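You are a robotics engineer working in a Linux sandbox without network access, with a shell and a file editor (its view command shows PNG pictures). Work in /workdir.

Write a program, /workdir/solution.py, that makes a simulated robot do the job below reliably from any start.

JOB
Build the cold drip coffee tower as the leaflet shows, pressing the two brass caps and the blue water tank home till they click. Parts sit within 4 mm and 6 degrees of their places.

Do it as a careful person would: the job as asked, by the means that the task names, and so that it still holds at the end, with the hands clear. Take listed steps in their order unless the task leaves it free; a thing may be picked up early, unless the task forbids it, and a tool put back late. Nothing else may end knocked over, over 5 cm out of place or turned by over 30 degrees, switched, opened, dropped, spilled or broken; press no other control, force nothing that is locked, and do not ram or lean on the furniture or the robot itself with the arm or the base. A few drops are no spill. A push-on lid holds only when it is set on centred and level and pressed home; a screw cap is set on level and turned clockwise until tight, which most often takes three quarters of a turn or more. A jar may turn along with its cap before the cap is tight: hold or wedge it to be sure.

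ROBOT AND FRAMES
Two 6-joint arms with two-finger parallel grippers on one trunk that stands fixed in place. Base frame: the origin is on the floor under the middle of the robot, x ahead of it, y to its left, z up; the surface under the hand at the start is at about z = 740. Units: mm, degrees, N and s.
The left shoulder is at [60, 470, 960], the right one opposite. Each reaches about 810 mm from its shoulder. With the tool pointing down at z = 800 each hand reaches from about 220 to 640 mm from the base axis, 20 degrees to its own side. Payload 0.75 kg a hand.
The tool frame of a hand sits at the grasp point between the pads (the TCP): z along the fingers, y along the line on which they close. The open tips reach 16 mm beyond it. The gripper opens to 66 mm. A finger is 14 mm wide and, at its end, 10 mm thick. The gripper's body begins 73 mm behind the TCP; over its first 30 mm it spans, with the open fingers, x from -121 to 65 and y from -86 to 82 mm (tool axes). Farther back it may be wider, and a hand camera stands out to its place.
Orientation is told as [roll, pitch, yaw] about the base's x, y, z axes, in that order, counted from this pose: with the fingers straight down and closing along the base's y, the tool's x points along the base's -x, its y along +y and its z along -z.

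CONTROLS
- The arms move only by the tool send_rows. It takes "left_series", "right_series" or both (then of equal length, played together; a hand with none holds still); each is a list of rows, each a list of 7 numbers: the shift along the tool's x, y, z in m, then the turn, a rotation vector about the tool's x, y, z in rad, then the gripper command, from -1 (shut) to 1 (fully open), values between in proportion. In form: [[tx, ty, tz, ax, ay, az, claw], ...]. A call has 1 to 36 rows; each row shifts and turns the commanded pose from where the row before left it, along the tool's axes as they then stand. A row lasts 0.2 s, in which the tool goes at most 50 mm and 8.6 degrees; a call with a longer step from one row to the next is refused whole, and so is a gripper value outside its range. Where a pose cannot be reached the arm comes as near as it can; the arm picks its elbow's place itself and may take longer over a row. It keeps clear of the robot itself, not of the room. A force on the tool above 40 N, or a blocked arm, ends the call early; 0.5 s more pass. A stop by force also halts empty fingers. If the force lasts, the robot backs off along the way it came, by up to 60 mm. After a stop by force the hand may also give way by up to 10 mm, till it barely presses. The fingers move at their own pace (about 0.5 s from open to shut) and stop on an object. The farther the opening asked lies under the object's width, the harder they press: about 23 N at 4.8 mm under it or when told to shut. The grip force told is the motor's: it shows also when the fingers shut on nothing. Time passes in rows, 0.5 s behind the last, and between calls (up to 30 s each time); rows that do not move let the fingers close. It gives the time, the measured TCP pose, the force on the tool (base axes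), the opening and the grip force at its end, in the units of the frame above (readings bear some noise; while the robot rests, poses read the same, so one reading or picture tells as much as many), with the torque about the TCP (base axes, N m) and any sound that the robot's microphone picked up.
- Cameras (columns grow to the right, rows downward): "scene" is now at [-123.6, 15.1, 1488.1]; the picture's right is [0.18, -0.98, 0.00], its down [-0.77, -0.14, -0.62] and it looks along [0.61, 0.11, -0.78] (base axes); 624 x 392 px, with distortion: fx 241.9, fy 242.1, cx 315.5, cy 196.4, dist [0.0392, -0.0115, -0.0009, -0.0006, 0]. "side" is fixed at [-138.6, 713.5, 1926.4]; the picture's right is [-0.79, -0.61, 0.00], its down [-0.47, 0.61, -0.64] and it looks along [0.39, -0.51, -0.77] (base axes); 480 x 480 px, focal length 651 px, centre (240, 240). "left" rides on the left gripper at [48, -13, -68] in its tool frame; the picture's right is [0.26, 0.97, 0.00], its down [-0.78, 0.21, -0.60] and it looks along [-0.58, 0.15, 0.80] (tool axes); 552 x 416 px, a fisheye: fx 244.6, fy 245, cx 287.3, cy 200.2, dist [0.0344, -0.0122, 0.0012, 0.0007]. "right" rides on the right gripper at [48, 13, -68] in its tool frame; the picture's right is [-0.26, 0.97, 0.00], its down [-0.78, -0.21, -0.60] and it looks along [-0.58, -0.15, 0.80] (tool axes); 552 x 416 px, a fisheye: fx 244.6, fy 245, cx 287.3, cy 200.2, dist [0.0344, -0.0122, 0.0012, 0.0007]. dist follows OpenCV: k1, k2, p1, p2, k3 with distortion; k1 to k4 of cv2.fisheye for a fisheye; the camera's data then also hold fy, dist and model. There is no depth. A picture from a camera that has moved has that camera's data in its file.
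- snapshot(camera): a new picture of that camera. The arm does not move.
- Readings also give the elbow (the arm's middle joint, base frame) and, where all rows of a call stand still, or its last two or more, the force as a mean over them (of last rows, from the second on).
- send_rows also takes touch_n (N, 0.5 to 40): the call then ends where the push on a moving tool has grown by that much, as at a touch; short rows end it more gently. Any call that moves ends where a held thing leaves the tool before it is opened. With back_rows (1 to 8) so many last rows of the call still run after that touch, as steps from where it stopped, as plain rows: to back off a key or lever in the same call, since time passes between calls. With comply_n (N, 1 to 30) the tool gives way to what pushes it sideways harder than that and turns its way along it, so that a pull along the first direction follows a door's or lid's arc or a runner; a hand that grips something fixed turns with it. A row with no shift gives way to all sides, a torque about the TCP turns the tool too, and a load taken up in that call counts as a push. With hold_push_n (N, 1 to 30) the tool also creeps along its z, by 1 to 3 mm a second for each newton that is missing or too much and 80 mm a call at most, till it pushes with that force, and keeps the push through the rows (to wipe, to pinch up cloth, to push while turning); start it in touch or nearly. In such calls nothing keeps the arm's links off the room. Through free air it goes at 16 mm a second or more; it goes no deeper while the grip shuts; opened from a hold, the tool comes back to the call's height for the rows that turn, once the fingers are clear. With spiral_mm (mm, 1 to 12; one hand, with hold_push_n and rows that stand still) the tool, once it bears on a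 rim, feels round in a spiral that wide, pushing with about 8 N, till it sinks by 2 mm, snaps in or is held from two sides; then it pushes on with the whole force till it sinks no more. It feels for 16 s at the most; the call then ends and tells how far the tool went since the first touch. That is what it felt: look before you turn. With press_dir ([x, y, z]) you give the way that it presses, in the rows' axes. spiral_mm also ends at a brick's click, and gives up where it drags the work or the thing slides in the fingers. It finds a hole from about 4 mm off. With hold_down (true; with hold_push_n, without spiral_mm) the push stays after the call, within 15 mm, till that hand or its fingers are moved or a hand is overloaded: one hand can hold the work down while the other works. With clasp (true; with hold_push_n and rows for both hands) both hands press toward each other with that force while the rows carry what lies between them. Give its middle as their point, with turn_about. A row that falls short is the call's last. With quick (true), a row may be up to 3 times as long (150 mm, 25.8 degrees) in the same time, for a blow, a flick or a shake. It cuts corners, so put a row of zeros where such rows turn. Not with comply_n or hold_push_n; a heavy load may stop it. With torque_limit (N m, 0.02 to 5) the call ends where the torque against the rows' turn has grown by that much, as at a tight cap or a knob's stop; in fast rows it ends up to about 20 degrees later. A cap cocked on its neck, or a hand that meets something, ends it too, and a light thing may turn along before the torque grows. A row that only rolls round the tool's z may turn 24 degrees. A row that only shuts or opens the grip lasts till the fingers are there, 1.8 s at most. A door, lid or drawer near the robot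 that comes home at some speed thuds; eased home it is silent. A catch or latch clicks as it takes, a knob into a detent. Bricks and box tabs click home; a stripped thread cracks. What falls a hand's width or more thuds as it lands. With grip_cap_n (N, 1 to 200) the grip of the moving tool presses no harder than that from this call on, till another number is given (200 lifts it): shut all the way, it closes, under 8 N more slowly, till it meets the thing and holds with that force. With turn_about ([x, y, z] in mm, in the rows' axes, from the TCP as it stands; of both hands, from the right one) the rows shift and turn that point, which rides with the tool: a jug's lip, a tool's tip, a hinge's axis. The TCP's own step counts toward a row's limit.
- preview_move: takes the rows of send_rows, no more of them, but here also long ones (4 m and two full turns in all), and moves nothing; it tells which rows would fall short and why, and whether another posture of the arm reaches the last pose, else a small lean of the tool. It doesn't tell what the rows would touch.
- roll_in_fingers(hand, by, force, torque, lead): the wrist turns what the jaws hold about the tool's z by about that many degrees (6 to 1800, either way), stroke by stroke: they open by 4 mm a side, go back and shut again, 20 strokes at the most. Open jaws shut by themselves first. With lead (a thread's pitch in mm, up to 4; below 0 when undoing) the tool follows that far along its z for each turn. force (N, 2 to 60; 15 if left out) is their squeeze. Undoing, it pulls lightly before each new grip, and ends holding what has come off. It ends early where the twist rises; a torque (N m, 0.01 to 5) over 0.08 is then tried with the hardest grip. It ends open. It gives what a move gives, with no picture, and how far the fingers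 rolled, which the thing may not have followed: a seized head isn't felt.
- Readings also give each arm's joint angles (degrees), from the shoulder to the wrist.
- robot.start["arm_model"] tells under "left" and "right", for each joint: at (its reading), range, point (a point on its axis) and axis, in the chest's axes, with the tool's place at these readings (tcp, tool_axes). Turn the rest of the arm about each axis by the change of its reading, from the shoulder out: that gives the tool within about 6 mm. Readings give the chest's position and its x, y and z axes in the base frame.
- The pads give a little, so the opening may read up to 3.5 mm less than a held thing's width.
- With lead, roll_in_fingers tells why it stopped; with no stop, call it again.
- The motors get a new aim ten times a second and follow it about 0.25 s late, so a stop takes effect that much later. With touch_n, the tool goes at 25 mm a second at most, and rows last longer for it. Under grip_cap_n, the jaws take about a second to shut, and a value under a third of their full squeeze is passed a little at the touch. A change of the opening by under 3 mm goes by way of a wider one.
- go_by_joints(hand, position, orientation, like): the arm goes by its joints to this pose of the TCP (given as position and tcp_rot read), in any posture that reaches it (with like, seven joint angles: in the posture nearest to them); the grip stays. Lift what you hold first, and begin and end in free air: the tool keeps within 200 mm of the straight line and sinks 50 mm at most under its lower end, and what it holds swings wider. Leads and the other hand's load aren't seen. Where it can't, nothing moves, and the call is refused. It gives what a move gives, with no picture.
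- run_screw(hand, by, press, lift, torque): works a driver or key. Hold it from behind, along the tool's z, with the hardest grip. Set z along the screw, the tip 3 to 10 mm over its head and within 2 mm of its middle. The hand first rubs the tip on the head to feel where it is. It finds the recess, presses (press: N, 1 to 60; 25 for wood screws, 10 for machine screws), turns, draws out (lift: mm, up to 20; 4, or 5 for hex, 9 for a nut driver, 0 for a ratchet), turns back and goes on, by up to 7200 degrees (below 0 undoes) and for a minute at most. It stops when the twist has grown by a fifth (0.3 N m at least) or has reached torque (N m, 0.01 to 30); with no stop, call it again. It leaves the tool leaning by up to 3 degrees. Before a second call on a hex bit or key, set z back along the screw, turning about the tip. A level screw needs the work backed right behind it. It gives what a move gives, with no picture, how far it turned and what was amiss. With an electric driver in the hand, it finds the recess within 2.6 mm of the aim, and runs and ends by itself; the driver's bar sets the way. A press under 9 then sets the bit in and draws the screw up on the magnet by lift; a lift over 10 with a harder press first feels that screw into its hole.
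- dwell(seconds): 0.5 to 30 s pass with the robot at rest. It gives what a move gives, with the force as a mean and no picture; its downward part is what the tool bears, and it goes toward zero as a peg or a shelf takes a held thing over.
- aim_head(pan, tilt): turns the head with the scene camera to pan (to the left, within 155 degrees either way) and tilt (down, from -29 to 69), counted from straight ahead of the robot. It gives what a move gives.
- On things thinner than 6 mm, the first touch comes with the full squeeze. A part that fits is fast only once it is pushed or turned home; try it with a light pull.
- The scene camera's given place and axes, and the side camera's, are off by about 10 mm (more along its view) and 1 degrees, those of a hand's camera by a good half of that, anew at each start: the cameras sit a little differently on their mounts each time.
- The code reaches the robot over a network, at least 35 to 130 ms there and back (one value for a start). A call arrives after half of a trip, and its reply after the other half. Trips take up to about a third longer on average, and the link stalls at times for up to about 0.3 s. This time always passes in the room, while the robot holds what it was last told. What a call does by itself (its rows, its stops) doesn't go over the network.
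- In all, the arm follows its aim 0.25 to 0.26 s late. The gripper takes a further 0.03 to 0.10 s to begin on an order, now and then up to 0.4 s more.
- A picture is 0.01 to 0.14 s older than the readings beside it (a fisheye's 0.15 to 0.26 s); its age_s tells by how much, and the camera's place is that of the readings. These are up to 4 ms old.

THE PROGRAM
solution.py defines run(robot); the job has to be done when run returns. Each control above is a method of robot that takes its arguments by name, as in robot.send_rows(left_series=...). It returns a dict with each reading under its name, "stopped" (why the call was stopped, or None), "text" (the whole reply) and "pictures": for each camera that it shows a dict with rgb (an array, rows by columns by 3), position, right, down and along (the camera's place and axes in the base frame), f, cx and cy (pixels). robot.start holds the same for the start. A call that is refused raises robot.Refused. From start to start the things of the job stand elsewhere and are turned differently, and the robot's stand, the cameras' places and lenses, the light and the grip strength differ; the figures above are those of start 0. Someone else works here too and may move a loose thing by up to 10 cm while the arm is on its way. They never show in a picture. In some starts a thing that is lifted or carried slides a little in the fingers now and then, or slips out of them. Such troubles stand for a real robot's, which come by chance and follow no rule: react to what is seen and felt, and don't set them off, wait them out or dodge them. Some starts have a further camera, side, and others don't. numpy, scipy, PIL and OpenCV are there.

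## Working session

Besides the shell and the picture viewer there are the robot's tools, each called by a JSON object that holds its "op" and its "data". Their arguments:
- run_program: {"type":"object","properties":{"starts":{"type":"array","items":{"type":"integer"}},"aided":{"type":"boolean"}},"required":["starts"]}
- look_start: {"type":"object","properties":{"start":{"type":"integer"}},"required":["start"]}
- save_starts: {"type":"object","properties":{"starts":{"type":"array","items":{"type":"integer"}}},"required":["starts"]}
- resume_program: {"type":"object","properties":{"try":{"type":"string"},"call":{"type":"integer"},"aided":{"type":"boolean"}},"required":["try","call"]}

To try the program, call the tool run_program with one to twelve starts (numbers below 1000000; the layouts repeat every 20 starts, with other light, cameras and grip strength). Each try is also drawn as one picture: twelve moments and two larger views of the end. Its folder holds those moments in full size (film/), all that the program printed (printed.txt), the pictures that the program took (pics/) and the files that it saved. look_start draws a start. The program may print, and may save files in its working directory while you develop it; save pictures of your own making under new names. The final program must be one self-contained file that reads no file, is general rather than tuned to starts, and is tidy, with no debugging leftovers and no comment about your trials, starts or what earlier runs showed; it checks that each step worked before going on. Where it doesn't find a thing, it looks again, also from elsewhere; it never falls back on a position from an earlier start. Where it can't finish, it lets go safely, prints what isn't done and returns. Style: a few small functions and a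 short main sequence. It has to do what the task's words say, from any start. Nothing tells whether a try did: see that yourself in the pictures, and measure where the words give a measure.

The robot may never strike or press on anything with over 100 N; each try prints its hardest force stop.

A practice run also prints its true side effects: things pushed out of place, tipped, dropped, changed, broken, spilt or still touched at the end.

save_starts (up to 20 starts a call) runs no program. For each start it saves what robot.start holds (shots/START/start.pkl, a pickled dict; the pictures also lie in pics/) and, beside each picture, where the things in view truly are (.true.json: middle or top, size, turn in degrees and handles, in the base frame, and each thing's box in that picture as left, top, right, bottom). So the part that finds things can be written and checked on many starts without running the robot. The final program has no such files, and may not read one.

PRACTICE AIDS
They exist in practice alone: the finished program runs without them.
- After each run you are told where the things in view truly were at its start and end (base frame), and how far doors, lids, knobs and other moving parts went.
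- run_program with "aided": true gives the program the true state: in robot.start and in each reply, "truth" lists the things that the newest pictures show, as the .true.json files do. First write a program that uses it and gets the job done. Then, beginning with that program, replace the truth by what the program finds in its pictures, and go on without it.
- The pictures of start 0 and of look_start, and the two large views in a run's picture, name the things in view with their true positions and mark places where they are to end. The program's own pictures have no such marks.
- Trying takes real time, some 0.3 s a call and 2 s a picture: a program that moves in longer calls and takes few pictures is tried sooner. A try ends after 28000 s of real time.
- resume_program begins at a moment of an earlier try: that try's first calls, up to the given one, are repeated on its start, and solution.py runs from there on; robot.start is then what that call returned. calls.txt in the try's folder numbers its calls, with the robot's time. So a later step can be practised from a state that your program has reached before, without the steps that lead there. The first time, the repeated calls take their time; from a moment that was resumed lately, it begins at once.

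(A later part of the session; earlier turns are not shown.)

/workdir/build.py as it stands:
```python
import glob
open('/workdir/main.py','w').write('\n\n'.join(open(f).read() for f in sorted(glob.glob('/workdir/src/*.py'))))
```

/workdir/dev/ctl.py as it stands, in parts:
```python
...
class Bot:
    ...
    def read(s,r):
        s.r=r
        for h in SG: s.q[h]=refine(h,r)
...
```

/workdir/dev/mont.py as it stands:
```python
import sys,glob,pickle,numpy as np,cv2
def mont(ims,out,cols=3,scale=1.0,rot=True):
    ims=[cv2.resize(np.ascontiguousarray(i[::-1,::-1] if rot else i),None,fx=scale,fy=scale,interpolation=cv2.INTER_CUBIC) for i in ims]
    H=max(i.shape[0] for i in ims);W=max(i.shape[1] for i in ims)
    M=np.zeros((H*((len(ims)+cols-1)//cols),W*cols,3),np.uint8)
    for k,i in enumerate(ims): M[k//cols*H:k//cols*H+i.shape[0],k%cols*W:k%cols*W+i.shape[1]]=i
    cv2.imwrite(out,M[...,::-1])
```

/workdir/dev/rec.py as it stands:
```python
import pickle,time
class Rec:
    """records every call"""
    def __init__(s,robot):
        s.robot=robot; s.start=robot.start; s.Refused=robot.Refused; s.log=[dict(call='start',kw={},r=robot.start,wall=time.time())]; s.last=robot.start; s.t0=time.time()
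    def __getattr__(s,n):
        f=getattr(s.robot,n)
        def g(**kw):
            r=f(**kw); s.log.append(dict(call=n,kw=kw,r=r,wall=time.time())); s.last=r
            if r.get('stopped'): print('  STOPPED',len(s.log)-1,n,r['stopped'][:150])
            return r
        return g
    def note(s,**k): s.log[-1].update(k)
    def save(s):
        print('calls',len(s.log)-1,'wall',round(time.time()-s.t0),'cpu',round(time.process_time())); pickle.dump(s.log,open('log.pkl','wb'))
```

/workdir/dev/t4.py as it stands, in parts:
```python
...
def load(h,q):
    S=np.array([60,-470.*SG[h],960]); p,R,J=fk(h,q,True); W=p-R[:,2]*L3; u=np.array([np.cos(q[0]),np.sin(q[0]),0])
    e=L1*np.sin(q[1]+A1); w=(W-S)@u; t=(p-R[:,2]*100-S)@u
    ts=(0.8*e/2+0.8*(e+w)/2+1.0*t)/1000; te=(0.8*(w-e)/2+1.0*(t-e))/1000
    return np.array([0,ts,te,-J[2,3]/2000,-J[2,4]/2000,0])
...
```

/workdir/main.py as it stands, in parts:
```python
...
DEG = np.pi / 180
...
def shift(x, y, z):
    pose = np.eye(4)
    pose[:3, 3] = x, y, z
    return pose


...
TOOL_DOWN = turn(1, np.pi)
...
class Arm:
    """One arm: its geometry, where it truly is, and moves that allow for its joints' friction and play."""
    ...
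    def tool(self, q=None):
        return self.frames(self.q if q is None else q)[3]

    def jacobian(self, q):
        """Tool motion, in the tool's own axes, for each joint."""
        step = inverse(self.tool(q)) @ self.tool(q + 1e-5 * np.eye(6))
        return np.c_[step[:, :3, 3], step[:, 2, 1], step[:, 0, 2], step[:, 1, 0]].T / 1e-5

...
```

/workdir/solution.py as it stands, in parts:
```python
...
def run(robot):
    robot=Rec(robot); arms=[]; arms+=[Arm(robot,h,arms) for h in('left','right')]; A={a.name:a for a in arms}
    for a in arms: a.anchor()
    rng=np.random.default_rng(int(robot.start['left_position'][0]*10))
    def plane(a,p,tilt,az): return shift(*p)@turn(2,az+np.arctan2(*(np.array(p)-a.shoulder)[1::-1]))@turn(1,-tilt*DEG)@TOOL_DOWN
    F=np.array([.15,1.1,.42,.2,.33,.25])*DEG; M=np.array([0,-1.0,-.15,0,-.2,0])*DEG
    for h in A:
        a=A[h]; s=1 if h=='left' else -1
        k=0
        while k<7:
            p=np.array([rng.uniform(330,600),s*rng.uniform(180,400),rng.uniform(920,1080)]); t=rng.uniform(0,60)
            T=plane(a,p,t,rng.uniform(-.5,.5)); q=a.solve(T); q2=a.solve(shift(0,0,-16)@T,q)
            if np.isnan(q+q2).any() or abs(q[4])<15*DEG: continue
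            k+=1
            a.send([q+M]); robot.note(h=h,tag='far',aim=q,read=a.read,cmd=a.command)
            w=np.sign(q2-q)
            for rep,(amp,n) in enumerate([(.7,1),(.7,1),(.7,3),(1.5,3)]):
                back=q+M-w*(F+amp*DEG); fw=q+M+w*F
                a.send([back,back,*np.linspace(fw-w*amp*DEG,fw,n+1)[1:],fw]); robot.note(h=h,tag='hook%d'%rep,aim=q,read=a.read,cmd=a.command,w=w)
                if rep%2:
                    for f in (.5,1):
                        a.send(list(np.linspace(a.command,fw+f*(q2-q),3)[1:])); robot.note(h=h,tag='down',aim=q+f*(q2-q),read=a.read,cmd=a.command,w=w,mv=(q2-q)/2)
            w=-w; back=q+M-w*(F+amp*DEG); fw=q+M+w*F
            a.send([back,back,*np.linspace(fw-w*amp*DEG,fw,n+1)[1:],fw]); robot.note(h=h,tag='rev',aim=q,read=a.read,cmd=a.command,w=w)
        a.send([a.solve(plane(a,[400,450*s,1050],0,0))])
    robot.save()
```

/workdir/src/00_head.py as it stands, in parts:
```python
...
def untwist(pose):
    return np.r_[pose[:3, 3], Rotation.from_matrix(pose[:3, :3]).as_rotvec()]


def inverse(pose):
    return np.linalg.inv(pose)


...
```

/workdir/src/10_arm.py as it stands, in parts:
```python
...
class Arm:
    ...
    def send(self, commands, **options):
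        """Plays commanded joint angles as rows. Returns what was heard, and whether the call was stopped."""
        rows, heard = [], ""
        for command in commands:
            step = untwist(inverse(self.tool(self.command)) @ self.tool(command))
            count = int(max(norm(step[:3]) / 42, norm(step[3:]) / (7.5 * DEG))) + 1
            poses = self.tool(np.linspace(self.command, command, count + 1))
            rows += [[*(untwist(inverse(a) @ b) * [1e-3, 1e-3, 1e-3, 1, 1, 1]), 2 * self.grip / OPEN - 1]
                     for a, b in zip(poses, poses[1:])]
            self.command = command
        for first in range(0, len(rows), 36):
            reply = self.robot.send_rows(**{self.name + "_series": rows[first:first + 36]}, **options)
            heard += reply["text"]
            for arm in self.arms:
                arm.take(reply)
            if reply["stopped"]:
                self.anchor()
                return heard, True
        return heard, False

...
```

```bash
cd /workdir; cat > dev/t9.py <<'E'
import sys,pickle; sys.path[:0]=['/workdir/dev','/workdir']
from main import *
np.set_printoptions(precision=2,suppress=True,linewidth=200,sign=' ',floatmode='fixed')
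class R: pass
for s in (9,):
    L=pickle.load(open(f'runs/012_start{s}/log.pkl','rb')); r=R(); r.start=L[0]['r']; arms=[]; arms+=[Arm(r,h,arms) for h in('left','right')]; A={a.name:a for a in arms}
    n=0
    for i,e in enumerate(L):
        if 'aim' in e:
            a=A[e['h']]
            if e['tag']=='far': print('q',(e['aim']/DEG).round(0)); n+=1; continue
            if n in (1,2,3,8,9): print(e['tag'].ljust(5),'lead',(e['cmd']-e['read'])/DEG,'err',(a.tool(e['read'])-a.tool(e['aim']))[:3,3], e['mv']/DEG if 'mv' in e else e['w'].astype(int),'REACH' if any('out of reach' in k for k in e['r']) else '')
E
python3 dev/t9.py
```

```text
Traceback (most recent call last):
  File "/workdir/dev/t9.py", line 6, in <module>
    L=pickle.load(open(f'runs/012_start{s}/log.pkl','rb')); r=R(); r.start=L[0]['r']; arms=[]; arms+=[Arm(r,h,arms) for h in('left','right')]; A={a.name:a for a in arms}
                  ~~~~^^^^^^^^^^^^^^^^^^^^^^^^^^^^^^^^^^^
FileNotFoundError: [Errno 2] No such file or directory: 'runs/012_start9/log.pkl'
```

```bash
cd /workdir; python3 - <<'E'
s=open('src/10_arm.py').read()
s=s.replace("""            step = untwist(inverse(self.tool(self.command)) @ self.tool(command))
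            count = int(max(norm(step[:3]) / 42, norm(step[3:]) / (7.5 * DEG))) + 1
""","""            poses = self.tool(np.linspace(self.command, command, 11))
            steps = np.array([untwist(step) for step in inverse(poses[:-1]) @ poses[1:]])
            count = int(max(norm(steps[:, :3], axis=1).max() / 4.2, norm(steps[:, 3:], axis=1).max() / (0.75 * DEG))) + 1
""")
open('src/10_arm.py','w').write(s)
E
python3 build.py; sed -i 's/    for h in A:/    for h in A:/' solution.py
```

```text
(no output)
```

{"op": "run_program", "data": {"starts": [9,13], "aided": true}}

```text
start 9: the program ran to its end; ended at 217 s after 144 calls; force stops 0; side effects: none; picture: runs/013_start9/film.png
truly, at the start (base frame, mm): coffee tower base middle [473.0, -77.0, 759.0], turned -179.0 degrees; dark tower post middle [384.0, 205.0, 811.0], turned -89.0 degrees; pale tower post middle [387.0, 89.0, 802.0], turned -89.0 degrees; dark tower post middle [386.0, 147.0, 811.0], turned -89.0 degrees; pale tower post middle [389.0, 31.0, 802.0], turned -89.0 degrees; dark tower shelf middle [457.0, -480.0, 758.0], turned -97.0 degrees; pale tower shelf middle [546.0, -490.0, 758.0], turned -97.0 degrees; small glass beaker middle [283.0, 196.0, 775.0], turned 116.0 degrees; amber coffee funnel middle [306.0, 54.0, 770.0], turned -128.0 degrees; steel filter disc middle [437.0, 328.0, 754.0], turned -37.0 degrees; white drip dish middle [616.0, 188.0, 748.0], turned -97.0 degrees; brass drip nozzle middle [533.0, -222.0, 757.0], turned 171.0 degrees; wooden tank lid middle [264.0, -69.0, 753.0], turned 73.0 degrees; brass post cap middle [295.0, -181.0, 750.0], turned 147.0 degrees; brass post cap middle [402.0, -335.0, 750.0], turned 92.0 degrees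; blue water tank middle [428.0, -264.0, 776.0], turned -16.0 degrees
truly, at the end (base frame, mm): coffee tower base middle [473.0, -77.0, 759.0], turned -179.0 degrees; dark tower post middle [384.0, 205.0, 811.0], turned -89.0 degrees; pale tower post middle [387.0, 89.0, 802.0], turned -89.0 degrees; dark tower post middle [386.0, 147.0, 811.0], turned -89.0 degrees; pale tower post middle [389.0, 31.0, 802.0], turned -89.0 degrees; dark tower shelf middle [457.0, -480.0, 758.0], turned -97.0 degrees; pale tower shelf middle [546.0, -490.0, 758.0], turned -97.0 degrees; small glass beaker middle [283.0, 196.0, 775.0], turned 116.0 degrees; amber coffee funnel middle [306.0, 54.0, 770.0], turned -128.0 degrees; steel filter disc middle [437.0, 328.0, 754.0], turned -37.0 degrees; white drip dish middle [616.0, 188.0, 748.0], turned -97.0 degrees; brass drip nozzle middle [533.0, -222.0, 757.0], turned 171.0 degrees; wooden tank lid middle [264.0, -69.0, 753.0], turned 73.0 degrees; brass post cap middle [295.0, -181.0, 750.0], turned 147.0 degrees; brass post cap middle [402.0, -335.0, 750.0], turned 92.0 degrees; blue water tank middle [428.0, -264.0, 776.0], turned -16.0 degrees
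calls 144 wall 101 cpu 3

start 13: the program ran to its end; ended at 211 s after 144 calls; force stops 0; side effects: none; picture: runs/013_start13/film.png
truly, at the start (base frame, mm): coffee tower base middle [426.0, -82.0, 759.0], turned -10.0 degrees; dark tower post middle [557.0, 268.0, 811.0], turned -98.0 degrees; pale tower post middle [542.0, 153.0, 802.0], turned -98.0 degrees; dark tower post middle [549.0, 211.0, 811.0], turned -98.0 degrees; pale tower post middle [534.0, 96.0, 802.0], turned -98.0 degrees; dark tower shelf middle [504.0, -398.0, 758.0], turned -97.0 degrees; pale tower shelf middle [593.0, -409.0, 758.0], turned -97.0 degrees; small glass beaker middle [374.0, 60.0, 775.0], turned -136.0 degrees; amber coffee funnel middle [444.0, 178.0, 770.0], turned -9.0 degrees; steel filter disc middle [431.0, 284.0, 754.0], turned -17.0 degrees; white drip dish middle [662.0, 179.0, 748.0], turned 12.0 degrees; brass drip nozzle middle [464.0, -249.0, 757.0], turned 175.0 degrees; wooden tank lid middle [604.0, 380.0, 753.0], turned -121.0 degrees; brass post cap middle [342.0, -194.0, 750.0], turned 31.0 degrees; brass post cap middle [421.0, -186.0, 750.0], turned 63.0 degrees; blue water tank middle [297.0, -445.0, 776.0], turned 16.0 degrees
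truly, at the end (base frame, mm): coffee tower base middle [426.0, -82.0, 759.0], turned -10.0 degrees; dark tower post middle [557.0, 268.0, 811.0], turned -98.0 degrees; pale tower post middle [542.0, 153.0, 802.0], turned -98.0 degrees; dark tower post middle [549.0, 211.0, 811.0], turned -98.0 degrees; pale tower post middle [534.0, 96.0, 802.0], turned -98.0 degrees; dark tower shelf middle [504.0, -398.0, 758.0], turned -97.0 degrees; pale tower shelf middle [593.0, -409.0, 758.0], turned -97.0 degrees; small glass beaker middle [374.0, 60.0, 775.0], turned -136.0 degrees; amber coffee funnel middle [444.0, 178.0, 770.0], turned -9.0 degrees; steel filter disc middle [431.0, 284.0, 754.0], turned -17.0 degrees; white drip dish middle [662.0, 179.0, 748.0], turned 12.0 degrees; brass drip nozzle middle [464.0, -249.0, 757.0], turned 175.0 degrees; wooden tank lid middle [604.0, 380.0, 753.0], turned -121.0 degrees; brass post cap middle [342.0, -194.0, 750.0], turned 31.0 degrees; brass post cap middle [421.0, -186.0, 750.0], turned 63.0 degrees; blue water tank middle [297.0, -445.0, 776.0], turned 16.0 degrees
calls 144 wall 97 cpu 3
```

```bash
cd /workdir; sed -i 's/012_/013_/' dev/t9.py; python3 dev/t9.py
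```

```text
q [-28.00  15.00  79.00  24.00  48.00 -36.00]
hook0 lead [ 0.15 -0.57  0.54  0.13 -0.48 -0.04] err [ 1.43 -2.34 -4.36] [ 0  1  1  1 -1 -1] 
hook1 lead [-0.03 -0.59  0.48  0.27 -0.31 -0.33] err [ 2.16 -1.28 -4.80] [ 0  1  1  1 -1 -1] 
down  lead [-0.09 -0.48  0.14  0.35 -0.11 -0.49] err [ 1.51 -0.69 -6.02] [ 0.00  0.14  1.33  0.58 -1.34 -0.84] 
down  lead [-0.09 -0.35 -0.04  0.23 -0.24 -0.24] err [ 0.61  0.20 -6.19] [ 0.00  0.14  1.33  0.58 -1.34 -0.84] 
hook2 lead [-0.08 -0.33  0.23  0.57 -0.38 -0.63] err [ 0.78 -0.71 -4.63] [ 0  1  1  1 -1 -1] 
hook3 lead [-0.01 -0.00 -0.35  0.27  0.03 -0.06] err [-0.38 -0.52 -4.59] [ 0  1  1  1 -1 -1] 
down  lead [-0.03 -0.13 -0.16  0.25 -0.11 -0.09] err [ 0.08 -0.31 -4.73] [ 0.00  0.14  1.33  0.58 -1.34 -0.84] 
down  lead [-0.02 -0.04 -0.06  0.12 -0.38 -0.04] err [-0.25  0.37 -3.42] [ 0.00  0.14  1.33  0.58 -1.34 -0.84] 
rev   lead [-0.15 -2.41 -0.81  0.48 -0.03 -0.43] err [-0.66  0.36 -5.88] [ 0 -1 -1 -1  1  1] 
q [-26.00  16.00  87.00  26.00  48.00 -46.00]
hook0 lead [-0.05  0.14 -0.38  0.13 -0.13  0.06] err [-1.22  0.85 -3.37] [ 0  1  1  1 -1 -1] 
hook1 lead [-0.08 -0.07 -0.35  0.04  0.13  0.16] err [-0.21  0.59 -4.69] [ 0  1  1  1 -1 -1] 
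down  lead [-0.08 -0.01 -0.30  0.05 -0.05  0.20] err [-0.56  0.94 -4.11] [ 0.00  0.39  1.01  0.58 -1.24 -0.85] 
down  lead [-0.02  0.05 -0.39  0.00 -0.09  0.36] err [-1.22  0.77 -4.07] [ 0.00  0.39  1.01  0.58 -1.24 -0.85] 
hook2 lead [-0.02 -0.01 -0.36  0.33  0.22 -0.06] err [-0.63 -0.65 -4.41] [ 0  1  1  1 -1 -1] 
hook3 lead [-0.02 -0.19  0.04  0.31 -0.21 -0.05] err [ 0.01 -0.42 -3.95] [ 0  1  1  1 -1 -1] 
down  lead [-0.02 -0.23  0.12  0.34 -0.24 -0.19] err [ 0.15 -0.56 -3.79] [ 0.00  0.39  1.01  0.58 -1.24 -0.85] 
down  lead [-0.06 -0.12 -0.05  0.42 -0.08 -0.25] err [-0.24 -0.37 -3.83] [ 0.00  0.39  1.01  0.58 -1.24 -0.85] 
rev   lead [-0.07 -2.59 -0.91 -0.12  0.08  0.36] err [-0.93  1.00 -6.93] [ 0 -1 -1 -1  1  1] 
q [-20.00 -13.00 129.00 -19.00  30.00  29.00]
hook0 lead [-0.10  0.12  0.03  0.00 -0.40 -0.23] err [-0.55  0.70 -1.14] [ 0  1  1 -1 -1  1] 
hook1 lead [-0.25  0.11  0.24 -0.25 -0.50  0.25] err [ 0.68  1.64 -0.09] [ 0  1  1 -1 -1  1] 
down  lead [-0.23  0.21  0.09 -0.06 -0.52  0.01] err [-0.29  1.51 -0.44] [ 0.00  0.79  0.94 -1.12 -1.63  1.26] 
down  lead [-0.22  0.25  0.02  0.01 -0.49 -0.05] err [-0.53  1.49 -0.47] [ 0.00  0.79  0.94 -1.12 -1.63  1.26] 
hook2 lead [-0.25  0.12 -0.01  0.03 -0.32 -0.26] err [-0.10  1.59 -1.26] [ 0  1  1 -1 -1  1] 
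hook3 lead [-0.20  0.02  0.18  0.18 -0.49 -0.26] err [ 0.13  0.76 -0.87] [ 0  1  1 -1 -1  1] 
down  lead [-0.14  0.11  0.18 -0.14 -0.52  0.22] err [-0.07  0.89 -0.51] [ 0.00  0.79  0.94 -1.12 -1.63  1.26] 
down  lead [-0.13  0.11  0.11  0.05 -0.47 -0.12] err [-0.34  0.74 -0.76] [ 0.00  0.79  0.94 -1.12 -1.63  1.26] 
rev   lead [ 0.07 -1.67 -0.78 -0.55 -0.03  0.74] err [-1.52  1.25  0.71] [ 0 -1 -1  1  1 -1] 
q [-23.00  37.00  38.00  -2.00  95.00  12.00]
q [-32.00 -19.00 146.00  44.00  17.00 -56.00]
q [-35.00   9.00  90.00   0.00  66.00  -0.00]
q [-20.00   3.00 105.00   1.00  69.00 -28.00]
q [  5.00  -7.00 120.00  48.00  36.00 -69.00]
hook0 lead [-0.04  0.06  0.27  0.84 -0.56 -0.56] err [-0.44 -0.58 -1.21] [ 0  1  1  1 -1 -1] 
hook1 lead [-0.00  0.06  0.18  0.32 -0.54  0.21] err [-0.47 -0.17 -1.14] [ 0  1  1  1 -1 -1] 
down  lead [ 0.04 -0.14  0.12  0.07 -0.35  0.56] err [ 0.18 -0.50 -2.40] [ 0.00  0.65  0.96  1.75 -1.04 -2.14] 
down  lead [ 0.06 -0.17  0.22  0.02 -0.46  0.64] err [ 0.38 -0.37 -1.99] [ 0.00  0.65  0.96  1.75 -1.04 -2.14] 
hook2 lead [ 0.03 -0.26  0.31  0.64 -0.13 -0.48] err [ 1.50 -1.53 -2.57] [ 0  1  1  1 -1 -1] 
hook3 lead [-0.24 -0.09  0.07  0.54  0.24 -0.29] err [ 0.75 -0.25 -2.54] [ 0  1  1  1 -1 -1] 
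down  lead [-0.21 -0.24  0.33  0.20 -0.29 -0.12] err [ 0.75  1.08 -1.88] [ 0.00  0.65  0.96  1.75 -1.04 -2.14] 
down  lead [-0.07 -0.11  0.27  0.48 -0.43 -0.30] err [ 0.12 -0.05 -1.84] [ 0.00  0.65  0.96  1.75 -1.04 -2.14] 
rev   lead [-0.04 -1.89 -0.78  0.13  0.18  0.12] err [-1.24 -0.37 -0.40] [ 0 -1 -1 -1  1  1] 
q [10.00 17.00 79.00 -4.00 69.00 16.00]
hook0 lead [ 0.03 -0.45  0.19 -0.41 -0.30  0.69] err [ 0.77  0.58 -5.16] [ 0  1  1 -1 -1  1] 
hook1 lead [ 0.04 -0.20  0.29 -0.19 -0.39  0.13] err [ 0.84 -0.19 -2.33] [ 0  1  1 -1 -1  1] 
down  lead [ 0.06 -0.11  0.01 -0.15 -0.16  0.03] err [ 0.43 -0.58 -3.06] [ 0.00  0.20  1.24 -0.05 -1.44  0.12] 
down  lead [ 0.05 -0.25  0.06 -0.13 -0.15  0.03] err [ 0.66 -0.49 -3.93] [ 0.00  0.20  1.24 -0.05 -1.44  0.12] 
hook2 lead [ 0.05 -0.38  0.39 -0.17 -0.57  0.13] err [ 0.80 -0.37 -3.48] [ 0  1  1 -1 -1  1] 
hook3 lead [ 0.06 -0.35  0.38 -0.10 -0.33  0.22] err [ 1.56 -0.55 -3.01] [ 0  1  1 -1 -1  1] 
down  lead [ 0.05 -0.22  0.16 -0.13 -0.24  0.22] err [ 0.81 -0.50 -3.23] [ 0.00  0.20  1.24 -0.05 -1.44  0.12] 
down  lead [ 0.05 -0.16  0.15 -0.11 -0.29  0.23] err [ 0.54 -0.61 -2.78] [ 0.00  0.20  1.24 -0.05 -1.44  0.12] 
rev   lead [ 0.04 -2.12 -1.16  0.01  0.19 -0.10] err [-2.11 -0.12 -3.74] [ 0 -1 -1  1  1 -1] 
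q [ 32.00 -10.00 116.00 -35.00  37.00  50.00]
q [ 33.00  12.00 102.00  -2.00  50.00   7.00]
q [32.00 19.00 63.00 -1.00 83.00  5.00]
q [ 40.00   3.00 102.00 -45.00  41.00  63.00]
q [ 21.00  13.00  98.00 -26.00  30.00  37.00]
```

```bash
cd /workdir; cat > dev/t10.py <<'E'
import sys,pickle; sys.path[:0]=['/workdir/dev','/workdir']
from main import *
np.set_printoptions(precision=2,suppress=True,linewidth=200,sign=' ',floatmode='fixed')
class R: pass
for s in (9,13):
    L=pickle.load(open(f'runs/013_start{s}/log.pkl','rb')); r=R(); r.start=L[0]['r']; arms=[]; arms+=[Arm(r,h,arms) for h in('left','right')]; A={a.name:a for a in arms}
    M=[];G={}
    n=0
    for i,e in enumerate(L):
        if 'aim' in e:
            h=e['h']; a=A[h]; reply=e['r']
            q = np.radians(reply[h + "_joint angles"])[[0, 1, 3, 4, 5, 6]] * a.signs
            told = shift(*reply[h + "_position"])
            told[:3, :3] = Rotation.from_euler("xyz", reply[h + "_tcp_rot"], degrees=True).as_matrix()
            M.append(untwist(inverse(a.tool(q))@told@TOOL_DOWN)/[1,1,1,DEG,DEG,DEG])
            if e['tag']=='far': n+=1
            elif e['tag']!='rev':
                D=a.tool(e['read'])@inverse(a.tool(e['aim']))
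                G.setdefault(n,[]).append(np.r_[(a.tool(e['read'])-a.tool(e['aim']))[:3,3],untwist(D)[3:]/DEG,(e['cmd']-q)/DEG,(e['cmd']-e['read'])/DEG])
    M=np.array(M); print('pose vs joints',M.mean(0),M.std(0))
    X=np.vstack([np.array(g)-np.mean(g,0) for g in G.values()]); print('scatter',X.std(0)); print(np.corrcoef(X[:,:12].T))
    print('step scatter',np.vstack([np.diff(np.array(g),axis=0)[[1,2,5,6]] for g in G.values()]).std(0))
E
python3 dev/t10.py
```

```text
pose vs joints [ 0.14 -0.14 -0.21 -0.00 -0.05  0.00] [ 0.23  0.30  0.30  0.05  0.06  0.07]
scatter [ 0.61  0.56  0.65  0.10  0.10  0.15  0.07  0.13  0.21  0.25  0.18  0.32  0.06  0.13  0.21  0.25  0.18  0.32]
[[ 1.00  0.07  0.07 -0.08 -0.27 -0.06 -0.09 -0.76  0.64 -0.10 -0.02  0.06]
 [ 0.07  1.00 -0.08  0.35  0.10  0.55 -0.33 -0.06 -0.01 -0.36 -0.00  0.35]
 [ 0.07 -0.08  1.00 -0.37 -0.26  0.05 -0.06  0.19  0.46 -0.03 -0.48  0.10]
 [-0.08  0.35 -0.37  1.00 -0.02  0.27  0.18  0.07 -0.26 -0.19  0.22  0.03]
 [-0.27  0.10 -0.26 -0.02  1.00  0.07 -0.05 -0.17  0.15  0.17 -0.46 -0.10]
 [-0.06  0.55  0.05  0.27  0.07  1.00  0.13  0.01  0.03 -0.55 -0.25  0.72]
 [-0.09 -0.33 -0.06  0.18 -0.05  0.13  1.00 -0.09  0.03 -0.14 -0.13  0.24]
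 [-0.76 -0.06  0.19  0.07 -0.17  0.01 -0.09  1.00 -0.72  0.12  0.27 -0.13]
 [ 0.64 -0.01  0.46 -0.26  0.15  0.03  0.03 -0.72  1.00 -0.01 -0.67  0.08]
 [-0.10 -0.36 -0.03 -0.19  0.17 -0.55 -0.14  0.12 -0.01  1.00  0.04 -0.92]
 [-0.02 -0.00 -0.48  0.22 -0.46 -0.25 -0.13  0.27 -0.67  0.04  1.00 -0.18]
 [ 0.06  0.35  0.10  0.03 -0.10  0.72  0.24 -0.13  0.08 -0.92 -0.18  1.00]]
step scatter [ 0.55  0.50  0.73  0.07  0.08  0.11  0.06  0.12  0.21  0.32  0.16  0.35  0.05  0.12  0.21  0.32  0.17  0.35]
pose vs joints [ 0.16 -0.03 -0.23 -0.00 -0.05 -0.00] [ 0.27  0.34  0.27  0.04  0.06  0.07]
scatter [ 0.34  0.50  0.38  0.11  0.11  0.13  0.07  0.10  0.14  0.21  0.16  0.21  0.06  0.10  0.14  0.20  0.16  0.21]
[[ 1.00 -0.07  0.00 -0.23 -0.03 -0.22 -0.09 -0.56  0.51  0.27 -0.21 -0.27]
 [-0.07  1.00  0.04  0.33 -0.15  0.68 -0.46  0.36 -0.28 -0.29  0.34  0.26]
 [ 0.00  0.04  1.00  0.00 -0.06  0.08 -0.04  0.20  0.37 -0.01 -0.27  0.02]
 [-0.23  0.33  0.00  1.00 -0.20  0.15  0.30  0.25 -0.25 -0.61  0.31  0.27]
 [-0.03 -0.15 -0.06 -0.20  1.00 -0.11  0.08 -0.50  0.56  0.17 -0.68 -0.10]
 [-0.22  0.68  0.08  0.15 -0.11  1.00 -0.13  0.39 -0.28 -0.31  0.28  0.59]
 [-0.09 -0.46 -0.04  0.30  0.08 -0.13  1.00 -0.10  0.10 -0.29 -0.12  0.25]
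 [-0.56  0.36  0.20  0.25 -0.50  0.39 -0.10  1.00 -0.75 -0.21  0.64  0.23]
 [ 0.51 -0.28  0.37 -0.25  0.56 -0.28  0.10 -0.75  1.00  0.20 -0.82 -0.18]
 [ 0.27 -0.29 -0.01 -0.61  0.17 -0.31 -0.29 -0.21  0.20  1.00 -0.17 -0.85]
 [-0.21  0.34 -0.27  0.31 -0.68  0.28 -0.12  0.64 -0.82 -0.17  1.00  0.10]
 [-0.27  0.26  0.02  0.27 -0.10  0.59  0.25  0.23 -0.18 -0.85  0.10  1.00]]
step scatter [ 0.38  0.32  0.49  0.05  0.06  0.09  0.04  0.09  0.11  0.14  0.10  0.16  0.04  0.08  0.11  0.14  0.11  0.16]
```

```bash
cd /workdir; cat > dev/t11.py <<'E'
import sys,pickle; sys.path[:0]=['/workdir/dev','/workdir']
from main import *
np.set_printoptions(precision=3,suppress=True,linewidth=200,sign=' ',floatmode='fixed')
class R: pass
for s in (9,13):
    L=pickle.load(open(f'runs/013_start{s}/log.pkl','rb')); r=R(); r.start=L[0]['r']; arms=[]; arms+=[Arm(r,h,arms) for h in('left','right')]; A={a.name:a for a in arms}
    for h in A:
        W=[];G=[];Y=[];JJ=[]
        for i,e in enumerate(L):
            if 'aim' in e and e['h']==h and e['tag'] in('hook3','down','rev'):
                a=A[h]; q=e['read']; z=lambda q: (a.tool(q)@shift(0,0,-110))[...,2,3]
                G.append((z(q+1e-5*np.eye(6))-z(q))/1e-5/100); W.append(e['w']); Y.append((e['cmd']-q)/DEG); JJ.append(a.tool(q)[:3,:3]@a.jacobian(q)[:3])
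        W,G,Y=map(np.array,(W,G,Y)); out=[]; Rs=[]
        for j in range(6):
            X=np.c_[W[:,j],G[:,j]] if j in(1,2,3,4) else W[:,j:j+1]
            c=np.linalg.lstsq(X,Y[:,j],rcond=None)[0]; out.append((c,(Y[:,j]-X@c).std().round(2))); Rs.append(Y[:,j]-X@c)
        print(s,h,*[f'{c} {e}' for c,e in out],'| mm',np.sqrt((np.einsum('nij,jn->ni',np.array(JJ),np.array(Rs)*DEG)**2).mean(0)))
E
python3 dev/t11.py
```

```text
9 left [ 0.000] 0.09 [ 1.079  0.281] 0.21 [ 0.459  0.140] 0.17 [ 0.059  1.281] 0.42 [ 0.101  0.430] 0.18 [ 0.155] 0.51 | mm [ 0.674  0.686  1.390]
9 right [ 0.000] 0.07 [ 1.066  0.301] 0.18 [ 0.526  0.082] 0.19 [ 0.046  0.314] 0.23 [ 0.232  0.604] 0.24 [ 0.045] 0.31 | mm [ 0.515  0.584  1.100]
13 left [ 0.000] 0.07 [ 0.963  0.265] 0.16 [ 0.445  0.136] 0.18 [ 0.172 -0.025] 0.23 [ 0.164  0.109] 0.21 [ 0.187] 0.27 | mm [ 0.488  0.770  1.064]
13 right [ 0.000] 0.09 [ 1.043  0.273] 0.09 [ 0.327  0.127] 0.13 [ 0.183  0.176] 0.32 [ 0.166 -0.013] 0.16 [ 0.113] 0.36 | mm [ 0.414  0.646  0.658]
```

```bash
cd /workdir
python3 - <<'E'
import sys; sys.path[:0]=['/workdir/dev','/workdir']
import pickle,cv2,numpy as np
from mont import mont
L=pickle.load(open('runs/010_start29/log.pkl','rb'))
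S=[(i,e) for i,e in enumerate(L) if e['call']=='snapshot']
print([i for i,e in S])
ims=[(255*(e['r']['pictures'][e['h']]['rgb']/255)**0.7).astype(np.uint8) for i,e in S]
mont(ims,'v/a.png',4,0.85)
E
```

```text
[6, 8, 12, 14, 18, 20, 24, 26, 30, 32, 37, 39, 43, 45, 50, 52, 55, 57, 59]
```

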